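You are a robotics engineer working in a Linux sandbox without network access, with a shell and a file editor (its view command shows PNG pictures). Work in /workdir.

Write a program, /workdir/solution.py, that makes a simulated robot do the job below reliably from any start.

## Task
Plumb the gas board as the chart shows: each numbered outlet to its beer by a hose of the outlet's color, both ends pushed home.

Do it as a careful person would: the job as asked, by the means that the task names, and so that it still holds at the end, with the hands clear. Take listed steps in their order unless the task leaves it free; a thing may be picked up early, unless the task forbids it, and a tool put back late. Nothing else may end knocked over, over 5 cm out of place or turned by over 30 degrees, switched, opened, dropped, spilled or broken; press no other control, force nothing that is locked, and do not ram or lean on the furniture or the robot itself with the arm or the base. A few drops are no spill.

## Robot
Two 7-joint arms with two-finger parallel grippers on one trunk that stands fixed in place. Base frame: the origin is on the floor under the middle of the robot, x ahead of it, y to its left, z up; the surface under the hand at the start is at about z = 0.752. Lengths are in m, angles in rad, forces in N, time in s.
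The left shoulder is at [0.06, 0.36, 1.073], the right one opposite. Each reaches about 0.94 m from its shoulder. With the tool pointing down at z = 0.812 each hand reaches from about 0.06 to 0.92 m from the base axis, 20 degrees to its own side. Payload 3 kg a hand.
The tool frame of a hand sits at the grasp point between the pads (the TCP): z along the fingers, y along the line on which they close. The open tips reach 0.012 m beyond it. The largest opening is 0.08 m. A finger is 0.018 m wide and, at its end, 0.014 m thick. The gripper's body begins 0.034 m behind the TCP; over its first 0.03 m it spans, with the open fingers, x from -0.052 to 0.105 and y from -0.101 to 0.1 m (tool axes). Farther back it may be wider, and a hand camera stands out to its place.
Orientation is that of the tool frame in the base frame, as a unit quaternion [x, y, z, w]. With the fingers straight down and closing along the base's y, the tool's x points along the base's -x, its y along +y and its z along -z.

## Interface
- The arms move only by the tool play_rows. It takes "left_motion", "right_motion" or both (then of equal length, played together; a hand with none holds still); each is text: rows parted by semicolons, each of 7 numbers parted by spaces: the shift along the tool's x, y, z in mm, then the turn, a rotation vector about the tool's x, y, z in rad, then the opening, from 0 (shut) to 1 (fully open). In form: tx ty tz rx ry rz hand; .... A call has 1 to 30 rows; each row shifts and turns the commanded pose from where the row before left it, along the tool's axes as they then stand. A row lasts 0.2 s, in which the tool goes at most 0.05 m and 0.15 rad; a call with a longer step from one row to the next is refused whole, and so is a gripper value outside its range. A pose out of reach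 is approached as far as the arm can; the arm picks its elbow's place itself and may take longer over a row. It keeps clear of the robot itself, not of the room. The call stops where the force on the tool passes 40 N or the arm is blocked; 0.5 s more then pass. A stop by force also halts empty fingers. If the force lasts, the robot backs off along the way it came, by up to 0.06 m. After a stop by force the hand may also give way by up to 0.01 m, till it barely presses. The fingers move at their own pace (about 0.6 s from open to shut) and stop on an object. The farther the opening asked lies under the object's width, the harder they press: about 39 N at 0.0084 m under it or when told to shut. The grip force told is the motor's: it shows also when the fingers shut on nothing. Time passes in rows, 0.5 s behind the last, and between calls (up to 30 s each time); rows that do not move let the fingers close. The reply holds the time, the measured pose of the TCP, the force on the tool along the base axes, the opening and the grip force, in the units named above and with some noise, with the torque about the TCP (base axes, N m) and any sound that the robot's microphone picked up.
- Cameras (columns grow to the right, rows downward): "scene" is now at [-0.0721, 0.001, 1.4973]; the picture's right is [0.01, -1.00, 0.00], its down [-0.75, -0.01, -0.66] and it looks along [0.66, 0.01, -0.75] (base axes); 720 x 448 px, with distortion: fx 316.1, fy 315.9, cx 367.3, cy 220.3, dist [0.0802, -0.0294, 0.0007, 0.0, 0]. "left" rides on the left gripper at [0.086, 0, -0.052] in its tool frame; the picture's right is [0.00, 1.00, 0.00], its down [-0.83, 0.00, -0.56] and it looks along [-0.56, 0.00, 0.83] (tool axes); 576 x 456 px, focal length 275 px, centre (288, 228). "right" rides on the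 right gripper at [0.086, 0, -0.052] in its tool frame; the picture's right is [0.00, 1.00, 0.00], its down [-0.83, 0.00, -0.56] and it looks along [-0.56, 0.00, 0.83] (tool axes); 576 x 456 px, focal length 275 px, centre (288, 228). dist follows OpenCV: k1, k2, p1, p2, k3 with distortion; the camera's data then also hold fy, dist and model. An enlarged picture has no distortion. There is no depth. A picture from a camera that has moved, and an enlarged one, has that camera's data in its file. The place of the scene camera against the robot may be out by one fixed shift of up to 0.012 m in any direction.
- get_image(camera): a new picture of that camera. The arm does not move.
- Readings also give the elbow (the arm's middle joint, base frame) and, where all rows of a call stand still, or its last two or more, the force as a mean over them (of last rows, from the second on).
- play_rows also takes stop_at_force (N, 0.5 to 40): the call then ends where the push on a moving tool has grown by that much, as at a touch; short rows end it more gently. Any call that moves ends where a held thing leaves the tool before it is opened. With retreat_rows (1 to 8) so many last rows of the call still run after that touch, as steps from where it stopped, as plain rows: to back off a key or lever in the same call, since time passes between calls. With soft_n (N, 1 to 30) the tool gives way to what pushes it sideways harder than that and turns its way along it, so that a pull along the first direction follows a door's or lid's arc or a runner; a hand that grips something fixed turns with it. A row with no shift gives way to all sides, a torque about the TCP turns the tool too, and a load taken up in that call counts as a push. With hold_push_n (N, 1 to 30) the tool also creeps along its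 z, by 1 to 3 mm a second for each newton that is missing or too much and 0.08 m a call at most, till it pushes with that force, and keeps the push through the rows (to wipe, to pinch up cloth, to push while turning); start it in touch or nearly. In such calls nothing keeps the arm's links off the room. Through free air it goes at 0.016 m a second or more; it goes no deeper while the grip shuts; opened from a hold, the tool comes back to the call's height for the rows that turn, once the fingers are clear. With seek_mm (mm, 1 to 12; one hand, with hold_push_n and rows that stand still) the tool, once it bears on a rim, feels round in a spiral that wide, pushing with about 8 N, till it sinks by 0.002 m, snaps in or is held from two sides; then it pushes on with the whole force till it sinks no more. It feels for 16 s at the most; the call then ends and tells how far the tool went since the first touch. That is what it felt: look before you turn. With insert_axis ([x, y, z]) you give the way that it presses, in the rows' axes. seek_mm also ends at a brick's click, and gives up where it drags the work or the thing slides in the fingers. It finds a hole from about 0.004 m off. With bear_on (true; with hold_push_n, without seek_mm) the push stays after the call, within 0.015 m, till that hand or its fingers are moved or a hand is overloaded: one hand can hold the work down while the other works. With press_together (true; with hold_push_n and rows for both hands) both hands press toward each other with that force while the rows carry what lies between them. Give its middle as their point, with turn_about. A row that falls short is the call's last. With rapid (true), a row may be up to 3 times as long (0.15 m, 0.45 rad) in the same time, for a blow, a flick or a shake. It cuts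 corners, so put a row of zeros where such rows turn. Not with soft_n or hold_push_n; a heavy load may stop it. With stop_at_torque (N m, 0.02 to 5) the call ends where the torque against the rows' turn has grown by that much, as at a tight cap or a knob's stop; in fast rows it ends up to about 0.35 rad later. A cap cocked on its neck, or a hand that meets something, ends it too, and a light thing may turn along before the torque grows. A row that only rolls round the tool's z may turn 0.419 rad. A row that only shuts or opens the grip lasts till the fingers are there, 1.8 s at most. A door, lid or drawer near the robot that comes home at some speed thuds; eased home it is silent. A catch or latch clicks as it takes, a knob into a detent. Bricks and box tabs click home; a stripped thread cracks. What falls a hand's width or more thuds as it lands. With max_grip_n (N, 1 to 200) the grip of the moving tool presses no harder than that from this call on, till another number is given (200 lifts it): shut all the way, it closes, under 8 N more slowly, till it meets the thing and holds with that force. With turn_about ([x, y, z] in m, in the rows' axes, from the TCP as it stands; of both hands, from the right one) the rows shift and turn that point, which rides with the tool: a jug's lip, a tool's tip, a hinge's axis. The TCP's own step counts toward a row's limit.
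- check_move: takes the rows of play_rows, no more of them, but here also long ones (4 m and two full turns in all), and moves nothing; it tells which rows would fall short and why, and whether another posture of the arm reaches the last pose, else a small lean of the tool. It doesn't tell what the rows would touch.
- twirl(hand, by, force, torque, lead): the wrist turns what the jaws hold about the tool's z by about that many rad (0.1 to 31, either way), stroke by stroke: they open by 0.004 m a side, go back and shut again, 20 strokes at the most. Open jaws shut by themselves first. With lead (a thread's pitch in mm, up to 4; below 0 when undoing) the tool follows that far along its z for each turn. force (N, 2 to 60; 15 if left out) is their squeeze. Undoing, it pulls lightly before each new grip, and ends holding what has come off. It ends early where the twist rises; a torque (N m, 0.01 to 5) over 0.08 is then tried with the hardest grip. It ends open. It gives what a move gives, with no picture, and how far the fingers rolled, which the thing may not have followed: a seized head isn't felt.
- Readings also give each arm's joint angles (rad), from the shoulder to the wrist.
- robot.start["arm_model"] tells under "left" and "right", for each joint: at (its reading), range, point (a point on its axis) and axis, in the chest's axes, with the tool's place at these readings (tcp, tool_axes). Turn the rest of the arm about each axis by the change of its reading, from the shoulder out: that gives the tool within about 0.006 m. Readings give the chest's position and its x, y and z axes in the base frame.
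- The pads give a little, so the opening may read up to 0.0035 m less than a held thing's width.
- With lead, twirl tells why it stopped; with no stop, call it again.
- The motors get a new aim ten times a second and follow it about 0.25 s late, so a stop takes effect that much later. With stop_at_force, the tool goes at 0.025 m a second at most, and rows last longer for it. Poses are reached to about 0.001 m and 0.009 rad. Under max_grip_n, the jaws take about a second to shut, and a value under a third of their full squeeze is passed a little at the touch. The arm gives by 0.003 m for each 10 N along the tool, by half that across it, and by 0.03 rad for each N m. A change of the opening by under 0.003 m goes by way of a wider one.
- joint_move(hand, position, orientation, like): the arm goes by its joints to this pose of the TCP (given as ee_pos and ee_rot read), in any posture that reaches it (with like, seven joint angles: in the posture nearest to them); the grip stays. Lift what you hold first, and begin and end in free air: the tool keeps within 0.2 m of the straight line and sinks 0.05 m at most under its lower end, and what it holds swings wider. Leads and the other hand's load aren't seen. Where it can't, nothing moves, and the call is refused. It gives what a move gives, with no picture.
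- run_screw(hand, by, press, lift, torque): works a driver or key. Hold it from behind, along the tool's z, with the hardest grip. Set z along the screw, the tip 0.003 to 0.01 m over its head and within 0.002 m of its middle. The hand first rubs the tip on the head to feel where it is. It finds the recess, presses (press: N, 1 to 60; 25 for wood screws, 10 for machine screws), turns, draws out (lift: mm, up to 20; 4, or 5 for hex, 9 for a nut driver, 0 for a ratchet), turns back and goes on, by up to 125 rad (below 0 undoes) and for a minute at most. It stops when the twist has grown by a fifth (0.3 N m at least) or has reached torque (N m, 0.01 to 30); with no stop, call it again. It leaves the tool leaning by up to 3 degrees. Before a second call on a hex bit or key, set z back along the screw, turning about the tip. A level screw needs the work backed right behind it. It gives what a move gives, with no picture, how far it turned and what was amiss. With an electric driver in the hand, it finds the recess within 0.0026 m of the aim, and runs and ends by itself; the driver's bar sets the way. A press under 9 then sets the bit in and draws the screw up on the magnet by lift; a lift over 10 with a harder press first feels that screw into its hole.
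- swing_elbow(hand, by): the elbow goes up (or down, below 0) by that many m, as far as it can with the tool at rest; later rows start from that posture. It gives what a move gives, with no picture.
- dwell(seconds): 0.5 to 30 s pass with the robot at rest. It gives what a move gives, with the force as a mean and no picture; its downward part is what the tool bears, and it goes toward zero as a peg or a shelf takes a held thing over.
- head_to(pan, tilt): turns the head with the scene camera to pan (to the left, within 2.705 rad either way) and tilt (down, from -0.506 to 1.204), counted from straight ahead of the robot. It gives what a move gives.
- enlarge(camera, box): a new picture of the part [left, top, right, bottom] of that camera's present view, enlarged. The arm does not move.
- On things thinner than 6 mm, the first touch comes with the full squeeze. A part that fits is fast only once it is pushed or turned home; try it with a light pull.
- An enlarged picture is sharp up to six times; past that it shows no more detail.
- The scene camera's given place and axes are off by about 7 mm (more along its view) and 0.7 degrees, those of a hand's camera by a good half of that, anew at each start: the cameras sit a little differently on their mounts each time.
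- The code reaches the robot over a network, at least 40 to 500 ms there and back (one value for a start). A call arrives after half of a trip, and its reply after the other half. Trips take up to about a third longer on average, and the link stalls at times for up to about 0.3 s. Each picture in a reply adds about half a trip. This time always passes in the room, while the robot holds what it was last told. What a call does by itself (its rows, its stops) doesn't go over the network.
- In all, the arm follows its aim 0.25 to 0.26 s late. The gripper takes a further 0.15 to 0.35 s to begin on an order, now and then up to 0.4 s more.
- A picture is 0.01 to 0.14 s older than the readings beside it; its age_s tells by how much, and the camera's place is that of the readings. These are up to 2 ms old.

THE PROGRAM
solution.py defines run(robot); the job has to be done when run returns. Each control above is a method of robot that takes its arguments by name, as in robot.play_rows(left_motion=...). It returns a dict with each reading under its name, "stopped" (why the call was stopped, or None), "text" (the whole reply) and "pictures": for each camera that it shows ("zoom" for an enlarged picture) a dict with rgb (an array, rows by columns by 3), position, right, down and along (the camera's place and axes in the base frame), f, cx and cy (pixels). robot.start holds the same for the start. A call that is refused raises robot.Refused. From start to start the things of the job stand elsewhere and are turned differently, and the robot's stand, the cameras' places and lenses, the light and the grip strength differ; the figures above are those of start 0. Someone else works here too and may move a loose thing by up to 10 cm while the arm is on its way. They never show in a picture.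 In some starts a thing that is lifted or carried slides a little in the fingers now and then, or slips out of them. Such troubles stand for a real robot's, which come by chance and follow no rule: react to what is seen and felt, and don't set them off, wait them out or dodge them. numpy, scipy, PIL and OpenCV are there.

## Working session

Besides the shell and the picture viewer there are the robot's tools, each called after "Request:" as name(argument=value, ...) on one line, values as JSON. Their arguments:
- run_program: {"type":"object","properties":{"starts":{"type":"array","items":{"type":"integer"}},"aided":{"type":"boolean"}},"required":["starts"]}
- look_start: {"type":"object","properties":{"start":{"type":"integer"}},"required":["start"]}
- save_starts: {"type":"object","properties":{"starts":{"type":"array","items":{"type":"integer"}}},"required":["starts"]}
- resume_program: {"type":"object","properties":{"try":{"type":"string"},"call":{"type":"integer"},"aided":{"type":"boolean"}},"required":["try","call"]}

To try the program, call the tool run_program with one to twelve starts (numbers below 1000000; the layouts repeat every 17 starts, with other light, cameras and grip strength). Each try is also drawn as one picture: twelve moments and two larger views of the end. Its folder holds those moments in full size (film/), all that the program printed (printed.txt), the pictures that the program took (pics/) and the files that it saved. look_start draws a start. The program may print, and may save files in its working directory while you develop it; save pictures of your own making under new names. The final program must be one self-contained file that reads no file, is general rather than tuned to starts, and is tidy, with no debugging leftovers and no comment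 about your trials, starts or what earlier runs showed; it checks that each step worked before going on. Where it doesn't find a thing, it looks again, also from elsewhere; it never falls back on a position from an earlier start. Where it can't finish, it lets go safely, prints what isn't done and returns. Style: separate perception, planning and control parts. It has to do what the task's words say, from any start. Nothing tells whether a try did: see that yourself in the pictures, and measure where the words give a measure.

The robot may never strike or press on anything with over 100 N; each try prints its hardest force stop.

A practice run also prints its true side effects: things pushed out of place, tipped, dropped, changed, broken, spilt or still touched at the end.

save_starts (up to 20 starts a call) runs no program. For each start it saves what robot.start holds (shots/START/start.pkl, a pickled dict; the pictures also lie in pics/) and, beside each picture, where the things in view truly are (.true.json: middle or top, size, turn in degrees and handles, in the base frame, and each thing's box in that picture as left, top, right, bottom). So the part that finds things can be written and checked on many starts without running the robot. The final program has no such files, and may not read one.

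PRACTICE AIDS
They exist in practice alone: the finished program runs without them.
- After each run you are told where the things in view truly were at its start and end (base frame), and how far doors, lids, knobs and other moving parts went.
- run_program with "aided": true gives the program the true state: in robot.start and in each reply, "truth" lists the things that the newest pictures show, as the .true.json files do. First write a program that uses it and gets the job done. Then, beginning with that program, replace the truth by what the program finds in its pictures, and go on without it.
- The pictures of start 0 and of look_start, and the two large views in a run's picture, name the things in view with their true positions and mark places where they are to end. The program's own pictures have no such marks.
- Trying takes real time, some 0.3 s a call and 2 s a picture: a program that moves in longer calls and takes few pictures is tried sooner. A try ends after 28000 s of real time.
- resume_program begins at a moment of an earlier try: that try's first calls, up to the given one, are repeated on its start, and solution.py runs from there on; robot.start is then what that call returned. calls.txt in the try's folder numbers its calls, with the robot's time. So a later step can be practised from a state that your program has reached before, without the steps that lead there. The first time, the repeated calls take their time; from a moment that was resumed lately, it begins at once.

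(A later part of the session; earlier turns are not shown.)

```bash
cd /workdir; cat dev/p0_head.py dev/p1_dims.py dev/p2_view.py dev/p3_chart.py
```

```text
"""Plumb the gas board: join each numbered outlet to its beer with a hose of the outlet's colour.

One hand lifts a hose by a plug, the other takes the plug that hangs down, and each pushes its
plug home in the bar on its own side. The parts: geometry, the measures of the things,
perception, planning, control, and the job itself. Lengths are in m, angles in rad, forces in N,
all in the base frame unless said otherwise.
"""
import copy
import itertools
from dataclasses import dataclass, field

import cv2
import numpy as np
from scipy import ndimage
from scipy.optimize import least_squares, linear_sum_assignment
from scipy.spatial import cKDTree
from scipy.spatial.transform import Rotation

HANDS = ("left", "right")
ALONG, ACROSS, UP = np.eye(3)


class Setback(Exception):
    """A step didn't work."""


# ----------------------------------------------------------------------------------------------
# Geometry
# ----------------------------------------------------------------------------------------------

def unit(v):
    v = np.asarray(v, float)
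    return v / np.maximum(np.linalg.norm(v, axis=-1, keepdims=True), 1e-12)


def turn(rotvec):
    return Rotation.from_rotvec(rotvec).as_matrix()


def heading_of(v):
    return float(np.arctan2(v[1], v[0]))


@dataclass
class Pose:
    """A frame: origin p, axes in the columns of R."""
    p: np.ndarray
    R: np.ndarray

    def __matmul__(self, other):
        return Pose(self.p + self.R @ other.p, self.R @ other.R)

    def inverse(self):
        return Pose(-self.R.T @ self.p, self.R.T)

    def apply(self, points):
        return np.asarray(points, float) @ self.R.T + self.p

    def local(self, points):
        return (np.asarray(points, float) - self.p) @ self.R

    def shifted(self, by):
        return Pose(self.p + by, self.R)

    def nudged(self, shift=(0, 0, 0), rotvec=(0, 0, 0)):
        """This frame, shifted and turned along its own axes."""
        return self @ Pose(np.asarray(shift, float), turn(rotvec))


def frame_along(position, x, z):
    """The frame with this x axis, and its z axis as near to the given one as that allows."""
    z = unit(z - x * (z @ x))
    return Pose(position, np.column_stack([x, np.cross(z, x), z]))


def tool_down(position, heading, pitch=0.0, roll=0.0):
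    """Fingers down, the camera looking along the heading; pitch turns its view downward."""
    R = turn(UP * heading) @ np.diag([-1.0, 1.0, -1.0]) @ turn(ALONG * roll) @ turn(ACROSS * pitch)
    return Pose(np.asarray(position, float), R)


def turn_between(a, b):
    return Rotation.from_matrix(a.R.T @ b.R).as_rotvec()


def gap(a, b):
    """How far two poses are apart: shift and turn."""
    return np.linalg.norm(a.p - b.p), np.linalg.norm(turn_between(a, b))


def glide(tracks, stride=0.045, swing=0.14):
    """Row poses along tracks of equally many poses: straight legs, in step, easing in and out."""
    gaps = np.array([[gap(a, b) for a, b in zip(track, track[1:])] for track in tracks])
    lengths = np.maximum((gaps / [stride, swing]).max((0, 2)), 1e-6)
    ends = np.cumsum([0.0, *lengths])
    count = int(np.ceil(ends[-1])) + (2 if ends[-1] > 1 else 0)
    speeds = np.minimum(2, np.minimum(np.arange(1, count + 1), np.arange(count, 0, -1)))
    paths = [[] for _ in tracks]
    for s in np.cumsum(speeds) / speeds.sum() * ends[-1]:
        k = min(int(np.searchsorted(ends, s, "right")), len(lengths)) - 1
        t = (s - ends[k]) / lengths[k]
        for path, (a, b) in zip(paths, (track[k:k + 2] for track in tracks)):
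            path.append(Pose(a.p + t * (b.p - a.p), a.R @ turn(t * turn_between(a, b))))
    return paths


def corners(*spans):
    return np.array(list(itertools.product(*spans)), float)


# ----------------------------------------------------------------------------------------------
# Measures of the things
# ----------------------------------------------------------------------------------------------

# The board's frame lies on its plate, midway between the sockets: x along the bars, y toward the
# numbered one. Whatever differs between the bars is listed for OUTLETS, then for BEERS; the left
# hand serves the first and the right hand the second.
OUTLETS, BEERS = 0, 1
SIDE = (1.0, -1.0)
PLATE_Z = 0.752                      # about; where the search for the board begins
PLATE_THICKNESS = 0.012
BAR_TOP = 0.0465
SOCKET_X = 0.044 * (2.5 - np.arange(6))
SOCKET_Y, SOCKET_Z = 0.125, 0.030    # the mouths
SOCKET_DEPTH = 0.015
LABEL_Y = (0.1525, -0.158)
LABEL_HALF = ((0.017, 0.015), (0.0155, 0.025))
BOARD_PARTS = {"plate": ((-0.148, 0.148), (-0.2, 0.19), (-PLATE_THICKNESS, 0)),
               "outlet bar": ((-0.134, 0.134), (0.125, 0.175), (0, BAR_TOP)),
               "far gauge": ((0.051, 0.081), (0.175, 0.204), (0, BAR_TOP)),
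               "near gauge": ((-0.103, -0.073), (0.175, 0.204), (0, BAR_TOP)),
               "beer bar": ((-0.134, 0.134), (-0.185, -0.125), (0, BAR_TOP)),
               "barbs": ((-0.115, 0.115), (-0.204, -0.185), (0, 0.035))}

# The chart's frame lies in the middle of its foot: y to the left, z up along its face.
CHART_PANEL = ((0, 0.01), (-0.21, 0.21), (0, 0.30))
CHART_LEAN = np.radians(30)
ROW_Z = 0.231 - 0.04 * np.arange(6)
NUMBER_Y, NUMBER_HALF = 0.171, (0.023, 0.0165)
NAME_Y, NAME_HALF = -0.1055, (0.0885, 0.0165)
LINE_DROP = 0.0075                   # of the line from number to name, under the row's middle

# A plug's frame lies in the middle of its hexagonal body, x toward the tip, corners along y.
COLOURS = ("red", "blue")
BODY_HALF, BODY_RADIUS, BODY_FLAT = 0.012, 0.009, 0.0078
TIP_X, TIP_FLAT, STEM_RADIUS = 0.027, 0.0024, 0.0037
BOOT_RADIUS, TUBE_RADIUS = 0.0044, 0.003

# The hand, in the tool frame.
FINGER_HALF_WIDTH, FINGER_THICKNESS, FINGER_TIP = 0.009, 0.014, 0.012
PALM = ((-0.052, 0.105), (-0.101, 0.101), (-0.2, -0.034))
CAMERA = Pose(np.array([0.086, 0.0, -0.052]),
              np.array([[0.0, -0.827, -0.562], [1.0, 0.0, 0.0], [0.0, -0.562, 0.827]]))


# ----------------------------------------------------------------------------------------------
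# Perception: pictures
# ----------------------------------------------------------------------------------------------

class View:
    """A picture without distortion, and the pose of its camera (right, down, along)."""

    def __init__(self, picture, mount_error=None, gains=1.0):
        self.rgb = np.clip(picture["rgb"] * gains, 0, 255).round().astype(np.uint8)
        axes = np.array([picture[k] for k in ("right", "down", "along")], float).T
        self.told = Pose(np.array(picture["position"], float),
                         Rotation.from_matrix(axes).as_matrix())
        self.pose = self.told if mount_error is None else self.told.nudged(*mount_error)
        self.f = picture["f"]
        self.centre = np.array([picture["cx"], picture["cy"]]) - 0.5

    def project(self, points, pose=None):
        q = (pose or self.pose).local(points)
        return self.centre + self.f * q[..., :2] / np.maximum(q[..., 2:], 1e-3)

    def sample(self, points, image=None):
        """The picture (or a map made from it) at a 2-d array of points in the room."""
        return values_at(self.rgb if image is None else image, self.project(points))

    def around(self, point, radius, step):
        """The part of the picture about a point, scaled so that a pixel there spans a step."""
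        part, size = copy.copy(self), int(2 * radius / step)
        part.f = self.pose.local(point)[2] / step
        scale = part.f / self.f
        shift = size / 2 - scale * self.project(point)
        part.centre = scale * self.centre + shift
        smooth = self.rgb if scale > 0.7 else cv2.blur(self.rgb, (int(0.5 / scale) * 2 + 1,) * 2)
        part.rgb = cv2.warpAffine(smooth, np.column_stack([scale * np.eye(2), shift]), (size, size),
                                  borderMode=cv2.BORDER_REPLICATE)
        return part

    def without(self, *things):
        """This view, with the things (each given by its corners) painted white."""
        rest = copy.copy(self)
        rest.rgb = np.array(self.rgb, order="C")
        for points in things:
            hull = cv2.convexHull(self.project(points).round().astype(np.int32))
            cv2.fillConvexPoly(rest.rgb, hull, (255, 255, 255))
        return rest


class Grid:
    """A level grid over the table: rows along x, columns along y."""

    def __init__(self, low, high, step):
        self.low, self.step = np.asarray(low, float)[:2], step
        self.axes = [np.arange(a, b, step) for a, b in zip(low[:2], high[:2])]

    def points(self, z):
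        x, y = np.meshgrid(*self.axes, indexing="ij")
        return np.stack([x, y, np.full_like(x, z)], -1)

    def place(self, cell):
        return self.low + self.step * np.asarray(cell, float)


def ramp(x, low, high):
    return np.clip((x - low) / (high - low), 0, 1).astype(np.float32)


def hose_colours(rgb):
    """How red and how blue each pixel is, from 0 to 1."""
    r, g, b = np.moveaxis(rgb.astype(np.float32), -1, 0) + 8
    return {"red": ramp((r - g) / r, 0.40, 0.60) * ramp((g - b) / (abs(r - b) + 1), 0.40, 0.25),
            "blue": ramp((b - r) / b, 0.25, 0.50)}


def values_at(image, pixels):
    pixels = pixels.astype(np.float32)
    return cv2.remap(image, pixels[..., 0], pixels[..., 1], cv2.INTER_LINEAR)


def climb(score, mean, scatter, counts):
    """Raise a score by rounds of random tries, each drawn from the best of the round before."""
    random = np.random.default_rng(0)
    for count in counts:
        tried = mean + random.standard_normal((count, len(mean))) @ scatter.T
        gains = tried[np.argsort(-score(tried))[:20]] - mean
        mean = mean + gains.mean(0)
        scatter = np.linalg.cholesky(gains.T @ gains / len(gains) + 0.1 * scatter @ scatter.T)
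    return mean, scatter


def box_mean(image, step, x, y, half_x, half_y):
    """At each cell of a grid's image, the mean over a box whose middle lies x, y from the cell."""
    size = [2 * round(half / step - 0.5) + 1 for half in (half_y, half_x)]
    return np.roll(cv2.blur(image, size), (-round(x / step), -round(y / step)), (0, 1))


# ----------------------------------------------------------------------------------------------
# Perception: the board, and the cameras' true places
# ----------------------------------------------------------------------------------------------

def label_strength(rgb, bar):
    """High on a bar's labels (coloured for outlets, white for beers) and low around them."""
    c = rgb.astype(np.float32) + 10
    if bar == BEERS:
        return np.sqrt(c.min(-1) / 255)
    yellow = np.clip(np.minimum(c[..., 0], c[..., 1]) - c[..., 2], 0, None)
    return (abs(c[..., 0] - c[..., 2]) - yellow) / c.max(-1)


def label_borders(strength, step, bar, band):
    """For a label about each cell, the fall in strength across each of its four borders."""
    hx, hy = LABEL_HALF[bar]
    borders = []
    for sx, sy in ((1, 0), (-1, 0), (0, 1), (0, -1)):
        size = (band if sx else hx - 0.003, band if sy else hy - 0.003)
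        inner, outer = (box_mean(strength, step, sx * (hx + d), sy * (hy + d), *size)
                        for d in (-band, band))
        borders.append(inner - outer)
    return borders


def find_board(view):
    """The board's rough frame by its two rows of labels, or None."""
    grid = Grid((-0.45, -0.7), (0.45, 0.7), 0.003)
    best, board = 0.2, None
    for heading in np.radians(np.arange(-40, 41, 2.5)):
        frame = Pose(np.array([0.7, 0.0, PLATE_Z]), turn(UP * heading))
        top, score = view.sample(frame.apply(grid.points(BAR_TOP))), 0
        for bar in (OUTLETS, BEERS):
            borders = label_borders(label_strength(top, bar), grid.step, bar, 0.003)
            label = np.mean(borders, 0) + np.minimum(borders[0], borders[1])
            label = np.sqrt(np.clip(cv2.dilate(label, np.ones((3, 3))), 0, 0.3))
            for x in SOCKET_X:
                offset = (-round(x / grid.step), -round(LABEL_Y[bar] / grid.step))
                score = score + np.roll(label, offset, (0, 1)) / 12
        score = cv2.blur(score, (3, 3))
        cell = np.unravel_index(score.argmax(), score.shape)
        if score[cell] > best:
            best, board = score[cell], frame.nudged([*grid.place(cell), 0])
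    return board


def peak(values):
    """Where a row of values is highest, to a fraction of a step; None if at either end."""
    k = int(np.argmax(values))
    if k in (0, len(values) - 1):
        return None
    before, top, after = values[k - 1:k + 2]
    return k + (before - after) / min(2 * (before + after - 2 * top), -1e-9)


def label_marks(view, board, reach):
    """The labels whose four borders show, as (middle in the board's frame, pixel)."""
    marks, step, near = [], 0.0005, 5
    for bar, (hx, hy) in enumerate(LABEL_HALF):
        rim = np.array([hx, hy]) + reach + 0.008
        grid = Grid([SOCKET_X[-1], LABEL_Y[bar]] - rim, [SOCKET_X[0], LABEL_Y[bar]] + rim, step)
        strength = label_strength(view.sample(board.apply(grid.points(BAR_TOP))), bar)
        borders = label_borders(strength, step, bar, 0.001)
        whole, n = np.sum(borders, 0), int(reach / step)
        cells = np.round(([[x, LABEL_Y[bar]] for x in SOCKET_X] - grid.low) / step).astype(int)
        row = sum(whole[i - n:i + n + 1, j - n:j + n + 1] for i, j in cells)
        cells += np.array(np.unravel_index(row.argmax(), row.shape)) - n
        for x, (i, j) in zip(SOCKET_X, cells):
            across = [b[i - near:i + near + 1, j] for b in borders[:2]]
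            across += [b[i, j - near:j + near + 1] for b in borders[2:]]
            peaks = [peak(values) for values in across]
            if None in peaks or min(values.max() for values in across) < 0.04:
                continue
            peaks = np.reshape(peaks, (2, 2)) - near
            if np.ptp(peaks, axis=1).max() * step < 0.002:
                seen = np.append(grid.place((i, j) + peaks.mean(1)), BAR_TOP)
                marks.append(([x, LABEL_Y[bar], BAR_TOP], view.project(board.apply(seen))))
    return marks


def white_gains(view, board):
    """The gains for red, green and blue that make the paper of the beers' labels grey."""
    half = np.array(LABEL_HALF[BEERS]) - 0.004
    paper = np.vstack([Grid([x, LABEL_Y[BEERS]] - half, [x, LABEL_Y[BEERS]] + half, 0.003).points(BAR_TOP)
                       for x in SOCKET_X])
    colours = view.sample(board.apply(paper)).reshape(-1, 3) + 1.0
    white = np.median(colours[colours.sum(1) >= np.median(colours.sum(1))], 0)
    return np.clip(white.mean() / white, 0.75, 1.3)


def calibrate(views, rough):
    """Fit the board's frame and each camera's mount error to the labels in all views.

    rough holds the board as each camera has it. Returns the frame, the errors, and for each
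    camera how many marks agree with the fit.
    """
    cameras = list(views)
    spread = np.array([[0.01] * 3 + [0.012] * 3 if camera == "scene" else [0.004] * 3 + [0.007] * 3
                       for camera in cameras])

    def unpack(x):
        return Pose(x[:3], turn(UP * x[3])), dict(zip(cameras, x[4:].reshape(-1, 2, 3)))

    def misses(x, found):
        frame, errors = unpack(x)
        return [view.project(frame.apply(points), view.told.nudged(*errors[camera])) - pixels
                for camera, view, points, pixels in found]

    def residuals(x, found):
        priors = np.append(x[4:] / spread.ravel(), (x[2] - PLATE_Z) / 0.0005)
        return np.concatenate([miss.ravel() for miss in misses(x, found)] + [0.25 * priors])

    x = np.concatenate([rough["left"].p, [heading_of(rough["left"].R[:, 0])], np.zeros(spread.size)])
    for reach, loss, scale in ((0.02, "soft_l1", 2.0), (0.008, "cauchy", 0.7), (0.002, "cauchy", 0.4)):
        found = []
        for camera in cameras:
            for view in views[camera]:
                view.pose = view.told.nudged(*unpack(x)[1][camera])
                marks = label_marks(view, rough[camera], reach)
                if marks:
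                    found.append((camera, view, *map(np.array, zip(*marks))))
        x = least_squares(residuals, x, args=(found,), loss=loss, f_scale=scale, x_scale=1e-3).x
        rough = dict.fromkeys(cameras, unpack(x)[0])
    agreeing = dict.fromkeys(cameras, 0)
    for (camera, *_), miss in zip(found, misses(x, found)):
        agreeing[camera] += int((np.linalg.norm(miss, axis=1) < 1.0).sum())
    return *unpack(x), agreeing


# ----------------------------------------------------------------------------------------------
# Perception: the chart
# ----------------------------------------------------------------------------------------------

@dataclass(eq=False)
class Line:
    """One row of the chart: the socket at either bar, and the colour of the hose."""
    number: int
    sockets: tuple
    colour: str
    seated: set = field(default_factory=set)     # the hands whose plug of it is home


def find_chart(view, board):
    """The chart's frame by its coloured boxes and lines, or None."""
    left, right = NUMBER_Y + NUMBER_HALF[0], NUMBER_Y - NUMBER_HALF[0]
    end = NAME_Y + NAME_HALF[0]
    along = np.linspace(end + 0.005, right - 0.015, 4)
    inked = [(left - 0.005, 0), (right + 0.005, 0)] + [(y, -LINE_DROP) for y in along]
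    blank = [(left + 0.005, 0), (right - 0.008, 0.005), (end - 0.006, -LINE_DROP)]
    blank += [(y, -0.02) for y in (NUMBER_Y, along[1], along[2])]
    spots = np.array([[0, y, row + z] for y, z in inked + blank for row in ROW_Z])
    signs = np.repeat([1, -1], len(spots) // 2) / (len(spots) // 2)
    ink = cv2.blur(label_strength(view.rgb, OUTLETS), (5, 5))

    def frames(tries):
        feet = board.apply(np.insert(tries[:, :2], 2, -PLATE_THICKNESS, axis=1))
        return feet, board.R @ turn(np.outer(tries[:, 2], UP)) @ turn(np.outer(tries[:, 3], ACROSS))

    def score(tries):
        feet, axes = frames(tries)
        return view.sample(spots @ axes.transpose(0, 2, 1) + feet[:, None], ink) @ signs

    tries = np.array(list(itertools.product(np.arange(0.14, 0.42, 0.008), np.arange(-0.2, 0.2, 0.008),
                                            np.radians(np.arange(-30, 31, 3)), [CHART_LEAN])))
    best = tries[np.concatenate([score(part) for part in np.array_split(tries, 10)]).argmax()]
    best = climb(score, best, np.diag([0.005, 0.005, 0.03, 0.02]), (200,) * 8)[0][None]
    return Pose(*(part[0] for part in frames(best))) if score(best)[0] > 0.2 else None


def patch(view, middle, right, up, half):
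    """An upright picture of a flat rectangle in the room."""
    across, down = np.meshgrid(*(np.arange(-h, h, 0.0004) for h in half))
    return view.sample(middle + across[..., None] * right - down[..., None] * up)


def lettering(rgb, dark):
    """The print on a patch, cut to its extent and brought to one size and contrast."""
    grey = rgb.min(-1).astype(np.float32) * (-1 if dark else 1)
    ink = ramp(grey, *np.percentile(grey, (35, 97)) + [0, 1])
    rows, columns = (np.flatnonzero((ink > 0.6).sum(axis) > 2) for axis in (1, 0))
    if min(len(rows), len(columns)) < 4:
        return np.zeros((24, 96), np.float32)
    ink = ink[rows[0]:rows[-1] + 1, columns[0]:columns[-1] + 1]
    return ndimage.gaussian_filter(cv2.resize(ink, (96, 24), interpolation=cv2.INTER_AREA), (1, 1.2))


def likeness(a, b):
    """How well two prints agree, strip by strip, so that other letter widths do no harm."""
    def strip(image, first):
        part = image[:, first:first + 16].ravel()
        return unit(part - part.mean())

    return np.mean([max(strip(a, first) @ strip(b, other)
                        for other in range(max(first - 5, 0), min(first + 5, 80) + 1))
                    for first in range(0, 81, 8)])


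def pair_up(ours, theirs):
    """For each of our prints the index of its like among theirs; None if that's in doubt."""
    table = np.array([[likeness(a, b) for b in theirs] for a in ours])
    rows, match = linear_sum_assignment(-table)
    own = table[rows, match]
    swap_loss = own[:, None] + own - table[:, match] - table[:, match].T + np.eye(len(own))
    return match if swap_loss.min() > 0.1 and own.mean() > 0.5 else None


def read_chart(chart_view, chart, board_view, board):
    """The chart's lines, by matching its numbers and names with the labels; None if unreadable."""
    def printed(y, half):
        return [patch(chart_view, chart.apply([0, y, z]), -chart.R[:, 1], chart.R[:, 2],
                      np.array(half) - 0.003) for z in ROW_Z]

    def labelled(bar):
        return [patch(board_view, board.apply([x, LABEL_Y[bar], BAR_TOP]), -board.R[:, 1], board.R[:, 0],
                      np.array(LABEL_HALF[bar][::-1]) - 0.002) for x in SOCKET_X]

    numbers, outlets = printed(NUMBER_Y, NUMBER_HALF), labelled(OUTLETS)
    matches = [pair_up(*([lettering(rgb, dark) for rgb in group] for group in groups))
               for groups, dark in (((numbers, outlets), False),
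                                    ((printed(NAME_Y, NAME_HALF), labelled(BEERS)), True))]
    if any(match is None for match in matches):
        return None
    reds = [rgb[..., 0].mean() > rgb[..., 2].mean() for rgb in outlets]
    return [Line(row + 1, (outlet, beer), "red" if reds[outlet] else "blue")
            for row, (outlet, beer) in enumerate(zip(*matches))]
```

```bash
cd /workdir; cat dev/p4_plug.py dev/p4_q_hose.py dev/p5_arm.py
```

```text
# ----------------------------------------------------------------------------------------------
# Perception: plugs
# ----------------------------------------------------------------------------------------------

HEX_CORNERS, HEX_FACES = (turn(np.outer(np.radians(np.arange(first, 360, 60)), ALONG))[:, :, 1]
                          for first in (0, 30))


@dataclass
class Plug:
    pose: Pose
    colour: str
    score: float


def part_maps(rgb, colour):
    """How much each pixel looks like hose of this colour, like a plug's body and like brass."""
    r, g, b = np.moveaxis(rgb.astype(np.float32), -1, 0) + 10
    top = np.maximum(r, b)
    tint = abs(r - b) / top
    body = np.max([ramp(top, 45, 28), ramp(tint, 0.42, 0.22) * ramp(top, 170, 100),
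                   ramp(tint, 0.2, 0.1) * ramp(top, 210, 150)], 0)
    brass = ramp((g - b) / g, 0.35, 0.65) * ramp(g / r, 0.62, 0.72) * ramp(r, 32, 55)
    return np.dstack([hose_colours(rgb)[colour], body, brass])


def soften(image):
    return cv2.blur(cv2.blur(image, (3, 3)), (3, 3))


def edge_map(rgb):
    """The colour gradient's tensor (xx, xy, yy), with dark parts weighted up."""
    dy, dx = np.gradient(soften(4 * np.sqrt(rgb.astype(np.float32) + 4)), axis=(0, 1))
    return np.dstack([np.einsum("ijk,ijk->ij", a, b) for a, b in ((dx, dx), (dx, dy), (dy, dy))])


class PlugSights:
    """Many poses of a plug as one view sees them. Vectors are in each plug's own frame."""

    def __init__(self, view, centres, axes):
        self.view, self.centres, self.axes = view, centres, axes
        self.sight = unit(np.einsum("nji,nj->ni", axes, view.pose.p - centres))
        self.toward = unit(self.sight * [0, 1, 1])
        self.side = np.cross(ALONG, self.toward)
        self.ahead = np.cross(self.sight, self.side)
        # The nearest points where the body is seen to meet the boot and the stem.
        surface = BODY_FLAT / (self.toward @ HEX_FACES.T).max(1, keepdims=True)
        from_front = self.sight[:, :1] > 0
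        self.heel = np.where(from_front, surface, BOOT_RADIUS) * self.toward - BODY_HALF * ALONG
        self.neck = np.where(from_front, STEM_RADIUS, surface) * self.toward + BODY_HALF * ALONG

    def pixels(self, points):
        return self.view.project(points @ self.axes.transpose(0, 2, 1) + self.centres[:, None])

    def edges(self):
        """The plug's edges (pose, edge, end, xyz) and how plainly each shows."""
        shown = ramp(self.sight @ HEX_FACES.T, 0.02, 0.15)
        front, back = (ramp(sign * self.sight[:, :1], 0.05, 0.2) for sign in (1, -1))
        ring, half = BODY_RADIUS * HEX_CORNERS, BODY_HALF * ALONG
        rim = np.stack([ring, np.roll(ring, -1, 0)], 1)
        body = np.concatenate([np.stack([ring - half, ring + half], 1), rim + half, rim - half])
        weights = [a + b - 1.4 * a * b for a, b in
                   ((shown, np.roll(shown, 1, 1)), (shown, front), (shown, back))]
        shoulder = (TIP_X - 0.002) * ALONG
        end = TIP_X * ALONG - TIP_FLAT * np.sign(self.sight[:, :1]) * self.toward
        base = half + np.clip(-self.sight[:, :1], 0, 1) * 0.01 * ALONG
        stem = [(end - 0.0015 * self.side, end + 0.0015 * self.side)]
        stem += [(base + out, shoulder + out) for out in STEM_RADIUS * np.array([self.side, -self.side])]
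        stem = np.moveaxis(np.array(stem), 2, 0)
        return (np.concatenate([np.broadcast_to(body, (len(stem), *body.shape)), stem], 1),
                np.concatenate(weights + [np.tile([4.0, 1.5, 1.5], (len(stem), 1))], 1))

    def edge_score(self, edge_image):
        edges, weights = self.edges()
        ends = self.pixels(edges.reshape(len(edges), -1, 3)).reshape(len(edges), -1, 2, 2)
        way = ends[:, :, 1] - ends[:, :, 0]
        tx, ty = np.moveaxis(unit(way), -1, 0)
        contrast = 0
        for t in (0.17, 0.5, 0.83):
            xx, xy, yy = np.moveaxis(values_at(edge_image, ends[:, :, 0] + t * way), -1, 0)
            across = np.sqrt(abs(xx * ty * ty - 2 * xy * tx * ty + yy * tx * tx))
            along = np.sqrt(abs(xx + yy - across ** 2))
            contrast = contrast + (across - along) / (across + along + 2.5) / 3
        weights = weights * np.linalg.norm(way, axis=-1)
        return (contrast * weights).sum(1) / weights.sum(1)

    def spots(self, maps, origins, aheads, sides):
        """The three part maps, averaged over spots at these offsets from the origins."""
        points = [origin + a * self.ahead + s * self.side
                  for origin in origins for a in aheads for s in sides]
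        return values_at(maps, self.pixels(np.stack(points, 1))).mean(1).T

    def part_score(self, maps):
        """Near 1 where boot, body and stem each show their colour, and nothing beside them does."""
        middle = [self.heel * (1 - t) + self.neck * t for t in (0.15, 0.5, 0.85)]
        boot = self.spots(maps, [self.heel], (-0.002, -0.005), (-0.0015, 0.0015))[0]
        hose, body, _ = self.spots(maps, middle, (0,), (-0.004, 0, 0.004))
        stem = self.spots(maps, [self.neck], (0.003, 0.008), (-0.002, 0.002))
        found = np.array([boot, body - hose, stem[2] - stem[0] - stem[1]])
        beside = (self.spots(maps, middle[1:2], (-0.005, 0.005), (-0.0125, 0.0125))[1]
                  + self.spots(maps, [self.heel], (-0.005,), (-0.008, 0.008))[0])
        return 0.2 * (found.sum(0) + found[:2].min(0) + 1 - beside)

    def rise(self, maps, origin, way):
        """By how much each part map is higher so far ahead of the origin than so far behind it."""
        ahead, behind = (self.spots(maps, [origin], (x,), (-0.0012, 0.0012)) for x in (way, -way))
        return ahead - behind

    def junction_score(self, maps, step):
        """How sharply the body's colour gives way to the boot's and to the stem's."""
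        boot, stem = self.rise(maps, self.heel, -2 * step), self.rise(maps, self.neck, 2 * step)
        return (boot[0] + stem[2]) / 2


def fit_plug(views, colour, start, spread, steps=(0.0008, 0.0004)):
    """The plug's pose near a start that best matches the views, searched from coarse to fine.

    The rows of spread are the shifts (base axes) and turns (the plug's own) to be tried.
    """
    mean, scatter = np.zeros(len(spread)), np.eye(len(spread))

    def poses(amounts):
        change = amounts @ spread
        return start.p + change[:, :3], start.R @ turn(change[:, 3:])

    def scores(amounts):
        for part, maps, edge_image in parts:
            sights = PlugSights(part, *poses(amounts))
            yield (sights.edge_score(edge_image) + 0.5 * sights.part_score(maps)
                   + 0.2 * sights.junction_score(maps, step))

    def merit(amounts):
        return sum(scores(amounts)) / len(views) - 0.002 * (amounts ** 2).sum(1)

    counts = (900, 400, 300, 200, 200, 200, 200)
    for step in steps:
        reach = 0.036 + 2 * np.linalg.norm(scatter.T @ spread[:, :3])
        parts = [view.around(poses(mean[None])[0][0], reach, step) for view in views]
        parts = [(part, soften(part_maps(part.rgb, colour)), edge_map(part.rgb)) for part in parts]
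        mean, scatter = climb(merit, mean, scatter, counts)
        counts = (200,) * 8
    centres, axes = poses(mean[None])
    return Plug(Pose(centres[0], axes[0]), colour, float(min(scores(mean[None]))[0]))


def spread_of(shifts, roll, pitch, yaw):
    """For fit_plug: these shifts, and turns of about these sizes."""
    rows = [[*shift, 0, 0, 0] for shift in shifts] + list(np.diag([0, 0, 0, roll, pitch, yaw]))
    return np.array([row for row in rows if np.any(row)], float)


def distinct(plugs, least):
    """The plugs that score more than the least, best first, each of them once."""
    kept = []
    for plug in sorted(plugs, key=lambda plug: -plug.score):
        if plug.score > least and all(gap(plug.pose, better.pose)[0] > 0.012 for better in kept):
            kept.append(plug)
    return kept


def guess_plugs(view, plane, grid, colour, most):
    """Rough poses, best first, of plugs that seem to lie in a plane's grid."""
    maps = cv2.blur(part_maps(view.rgb, colour), (3, 3))
    points = plane.apply(grid.points(0.0))
    hose, body, _ = np.moveaxis(view.sample(points, maps), -1, 0)
    boots = points[(hose > 0.4) & (ndimage.maximum_filter(body, int(0.016 / grid.step)) > 0.5)]
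    if not len(boots):
        return []
    axes = plane.R @ turn(np.outer(np.radians(np.arange(0, 360, 12)), UP))
    centres = boots + 0.017 * axes[:, None, :, 0]
    scores = np.array([PlugSights(view, row, np.tile(R, (len(row), 1, 1))).part_score(maps)
                       for row, R in zip(centres, axes)])
    for back in (0.007, 0.014):
        scores += view.sample(boots - back * axes[:, None, :, 0], maps)[..., 0] / 8
    guesses = []
    while len(guesses) < most and scores.max() > 0.65:
        k, n = np.unravel_index(scores.argmax(), scores.shape)
        guesses.append(Pose(centres[k, n], axes[k]))
        scores[:, np.linalg.norm(boots - boots[n], axis=1) < 0.009] = 0
        scores[np.linalg.norm(centres - centres[k, n], axis=2) < 0.009] = 0
    return guesses


def seek_plugs(views, colour, low, high, rises, known=(), most=4):
    """The plugs in a box that views from different places agree on, but for those at known places.

    rises is the range of the angle by which they may point above the level.
    """
    maps = [cv2.blur(part_maps(view.rgb, colour), (3, 3)) for view in views]

    def agreed(points):
        return np.min([view.sample(points, image) for view, image in zip(views, maps)], 0)

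    grid = Grid(low, high, 0.003)
    cells = np.vstack([grid.points(z) for z in np.arange(low[2], high[2], grid.step)])
    boots = cells[agreed(cells)[..., 0] > 0.4]
    if not len(boots):
        return []
    boots = boots[::len(boots) // 8000 + 1]
    axes = np.array([turn(UP * heading) @ turn(-ACROSS * rise) for rise in np.arange(*rises, 0.22)
                     for heading in np.arange(0, 2 * np.pi, 0.22 / np.cos(rise))])
    bodies, stems = (boots[:, None] + reach * axes[:, :, 0] for reach in (0.016, 0.035))
    likely = agreed(stems)[..., 2] + agreed(bodies) @ [-2, 0.5, -1]
    for place in known:
        likely[np.linalg.norm(bodies - place, axis=-1) < 0.014] = -9
    n, k = np.unravel_index(np.argsort(-likely, None)[:3000], likely.shape)
    centres, axes = bodies[n, k], axes[k]
    scores = np.mean([PlugSights(view, centres, axes).part_score(image) for view, image in zip(views, maps)], 0)
    plugs = []
    while len(plugs) < most and scores.max() > 0.4:
        best = scores.argmax()
        spread = spread_of(np.eye(3) * 0.003, 0.4, 0.15, 0.15)
        plugs.append(fit_plug(views, colour, Pose(centres[best], axes[best]), spread))
        scores[np.linalg.norm(centres - centres[best], axis=1) < 0.014] = 0
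    return [plug for plug in distinct(plugs, 0.58)
            if all(np.linalg.norm(plug.pose.p - place) > 0.012 for place in known)]


# ----------------------------------------------------------------------------------------------
# Perception: hoses that lie, hang, are held or are plugged in
# ----------------------------------------------------------------------------------------------

PLUG_SEEN = 0.68                     # the least score of a plug in plain view


@dataclass
class Spot:
    """A place where a lying hose may be taken; the pose's x runs along it."""
    pose: Pose
    colour: str
    on_plug: bool
    uncovered: bool                  # the hose shows unbroken from one plug to the other
    from_end: float = 0.0


def straight_stretches(points):
    """Poses along the thin, straight parts of a level cloud of points."""
    tree, poses = cKDTree(points), []
    for seed in points[::6]:
        near = points[tree.query_ball_point(seed, 0.012)]
        middle = near.mean(0)
        if len(near) > 20 and all(np.linalg.norm(middle - pose.p) > 0.008 for pose in poses):
            spreads, ways = np.linalg.eigh(np.cov(near[:, :2].T))
            if spreads[0] < 0.003 ** 2 and spreads[1] > 0.0055 ** 2:
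                poses.append(Pose(middle, turn(UP * heading_of(ways[:, 1]))))
    return poses


def survey(view, floor, low, high):
    """The spots on hoses that lie on a part of a level floor, and points on all that lies there."""
    spots, litter = [], [np.zeros((0, 3))]
    grid = Grid(low, high, 0.0015)
    points = floor.apply(grid.points(TUBE_RADIUS))
    lying = spread_of(np.eye(3)[:2] * 0.003, 0.1, 0, 0.2)
    outline = np.vstack([corners((-0.008, 0, 0.008), (-0.007, 0.007), (0,)),
                         corners((0.018, TIP_X), (0,), (0,))])
    for colour, strength in hose_colours(view.sample(points)).items():
        guesses = guess_plugs(view, floor.shifted(UP * BODY_FLAT), Grid(low, high, 0.002), colour, 10)
        plugs = distinct([fit_plug([view], colour, guess, lying, (0.0007,)) for guess in guesses], 0.6)
        litter += [plug.pose.apply(outline) for plug in plugs]
        pieces, count = ndimage.label(ndimage.binary_dilation(strength > 0.4), np.ones((3, 3)))
        for piece in (points[(pieces == k + 1) & (strength > 0.4)] for k in range(count)):
            if len(piece) < 25:
                continue
            litter.append(piece)
            ends = [plug for plug in plugs
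                    if np.linalg.norm(piece - plug.pose.apply([-0.02, 0, 0]), axis=1).min() < 0.012]
            spots += [Spot(plug.pose, colour, True, len(ends) == 2)
                      for plug in ends if plug.score > PLUG_SEEN]
            if len(piece) > (100 if ends else 400):
                spots += [Spot(pose, colour, False, len(ends) == 2,
                               min([0.15] + [np.linalg.norm(pose.p - plug.pose.p) for plug in ends]))
                          for pose in straight_stretches(piece)]
    return spots, np.vstack(litter)


def fit_tube(views, colour, start):
    """A stretch of hose near a start as the views show it, or None."""
    depths = [cv2.distanceTransform((hose_colours(view.rgb)[colour] > 0.4).astype(np.uint8), cv2.DIST_L2, 3)
              * view.pose.local(start.p)[2] / (view.f * TUBE_RADIUS) for view in views]
    x = np.linspace(-0.01, 0.01, 5)

    def score(tries):
        side, up, yaw = tries.T[..., None]
        points = start.apply(np.stack(np.broadcast_arrays(x, side + yaw * x, up), -1))
        inside = [np.minimum(view.sample(points, depth), 1.3).mean(1) for view, depth in zip(views, depths)]
        return np.mean(inside, 0) - (up[:, 0] / 0.03) ** 2

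    best = climb(score, np.zeros(3), np.diag([0.004, 0.003, 0.15]), (300,) * 6)[0]
    return start.nudged([0, *best[:2]], UP * best[2]) if score(best[None])[0] > 0.6 else None


def refit_spot(views, spot):
    """A spot's pose by close views, or None if the hose isn't there."""
    if not spot.on_plug:
        return fit_tube(views, spot.colour, spot.pose)
    plug = fit_plug(views, spot.colour, spot.pose, spread_of(np.eye(3) * 0.003, 0.3, 0.1, 0.1))
    return plug.pose if plug.score > PLUG_SEEN - 0.08 else None


def hanging_plug(views, colour, near):
    """The lowest plug that hangs about a point, or None."""
    plugs = seek_plugs(views, colour, near - [0.13, 0.11, 0.08], near + [0.13, 0.11, 0.12], (-1.45, -0.3))
    return max(plugs, key=lambda plug: plug.score - 5 * plug.pose.p[2], default=None)


def centred(held):
    """A plug's pose in the tool frame as the jaws leave it: midway between them and along them."""
    flat = np.array([1.0, 0.0, 1.0])
    return frame_along(held.p * flat, unit(held.R[:, 0] * flat), -UP)


def held_plug(view, tool, colour, expected):
    """The pose of the plug between the fingers, in the tool frame; None if none shows there.

    One view says little about the depth, so that is kept close to what was expected.
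    """
    start = tool @ expected
    sight, between = unit(start.p - view.pose.p), tool.R[:, 1]

    def fit(shift, depth, pitch):
        shifts = [np.cross(sight, between) * shift, sight * depth, between * 0.001]
        return fit_plug([view], colour, start, spread_of(shifts, 0.4, pitch, 0.01),
                        (0.0006, 0.0003, 0.0002))

    stayed, slid = fit(0.001, 0.0003, 0.04), fit(0.005, 0.0008, 0.2)
    plug = slid if slid.score > stayed.score + 0.04 else stayed
    return centred(tool.inverse() @ plug.pose) if plug.score > 0.5 else None


def standing_out(view, colour, home):
    """How far a plug stands out from its home in a socket, by its boot; None if none shows there."""
    offsets = np.arange(-0.003, SOCKET_DEPTH, 0.0005)
    part = view.around(home.p, 0.05, 0.0004)
    sights = PlugSights(part, home.apply(np.outer(offsets, -ALONG)),
                        np.tile(home.R, (len(offsets), 1, 1)))
    maps = soften(part_maps(part.rgb, colour))
    sharpness = np.mean([sights.rise(maps, sights.heel, -way)[0] for way in (0.0008, 0.0025)], 0)
    return offsets[sharpness.argmax()] if sharpness.max() > 0.3 else None


# ----------------------------------------------------------------------------------------------
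# Planning: the arms' postures
# ----------------------------------------------------------------------------------------------

class Arm:
    """One arm's kinematics, for many postures (rows of joint angles) at once."""

    def __init__(self, start, hand):
        model = start["arm_model"][hand]
        chest = Pose(np.array(start["chest position"]), np.array(start["chest axes"]).T)
        self.side = SIDE[HANDS.index(hand)]
        self.known = np.array(model["at"])
        self.low, self.high = np.array(model["range"]).T
        self.points, self.axes = chest.apply(model["point"]), unit(model["axis"]) @ chest.R.T
        self.tool = chest @ Pose(np.array(model["tcp"]), np.array(model["tool_axes"]).T)

    def place(self, q):
        """The joints' places, the tool's places and axes, and the Jacobians."""
        turns = turn(((q - self.known)[..., None] * self.axes).reshape(-1, 3)).reshape(-1, 7, 3, 3)
        p, R = np.zeros((len(q), 3)), np.tile(np.eye(3), (len(q), 1, 1))
        joints, axes = np.zeros((2, len(q), 7, 3))
        for k, (point, axis) in enumerate(zip(self.points, self.axes)):
            joints[:, k], axes[:, k] = p + R @ point, R @ axis
            R = R @ turns[:, k]
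            p = joints[:, k] - R @ point
        p = p + R @ self.tool.p
        jacobians = np.concatenate([np.cross(axes, p[:, None] - joints), axes], 2).transpose(0, 2, 1)
        return joints, p, R @ self.tool.R, jacobians

    def steer(self, q, goal, steps):
        """Move toward a pose by the least joint motion, as the arm does; also how far off it stays."""
        for _ in range(steps):
            _, p, R, J = self.place(q)
            miss = np.hstack([goal.p - p, Rotation.from_matrix(goal.R @ R.transpose(0, 2, 1)).as_rotvec()])
            Jt = J.transpose(0, 2, 1)
            change = (Jt @ np.linalg.solve(J @ Jt + 1e-4 * np.eye(6), miss[..., None]))[..., 0]
            change /= np.maximum(1, abs(change).max(1, keepdims=True) / 0.4)
            q = np.clip(q + change, self.low, self.high)
        return q, np.linalg.norm(miss * [1, 1, 1, 0.2, 0.2, 0.2], axis=1)

    def ease(self, q):
        """About 1 for a free posture; 0 at a joint's end, a singularity, or with a link astray."""
        joints, _, _, J = self.place(q)
        elbow, wrist = joints[:, 3], joints[:, 4]
        return np.min([np.minimum(q - self.low, self.high - q).min(1) / 0.4,
                       (np.linalg.svd(J, compute_uv=False)[:, -1] - 0.02) / 0.08,
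                       (elbow[:, 2] - 1.05) / 0.1, (wrist[:, 2] - 0.89) / 0.05,
                       (self.side * elbow[:, 1] - 0.12) / 0.1, (elbow[:, 0] + 0.15) / 0.1], 0)

    def follow(self, q, poses):
        """The least ease on the way through the poses from each posture, and where each ends."""
        least = self.ease(q)
        for pose in glide([poses])[0]:
            q, miss = self.steer(q, pose, 3)
            least = np.minimum(least, np.where(miss < 0.003, self.ease(q), -1))
        return least, q

    def best_posture(self, poses, now):
        """The posture at the first pose from which the rest goes easiest, and that ease."""
        seeds = np.random.default_rng(0).uniform([-1, -1, -1, 1, -2, 0.3, self.low[6]],
                                                 [1.5, 1, 1, 2.6, 2, 2, self.high[6]], (48, 7))
        q, miss = self.steer(np.vstack([now, seeds]), poses[0], 25)
        q = q[(miss < 0.001) & (self.ease(q) > 0)]
        if not len(q):
            return now, -1.0
        least = self.follow(q, poses)[0]
        best = np.argmax(np.minimum(least, 1) - 0.04 * np.linalg.norm(q - now, axis=1))
        return q[best], least[best]
```

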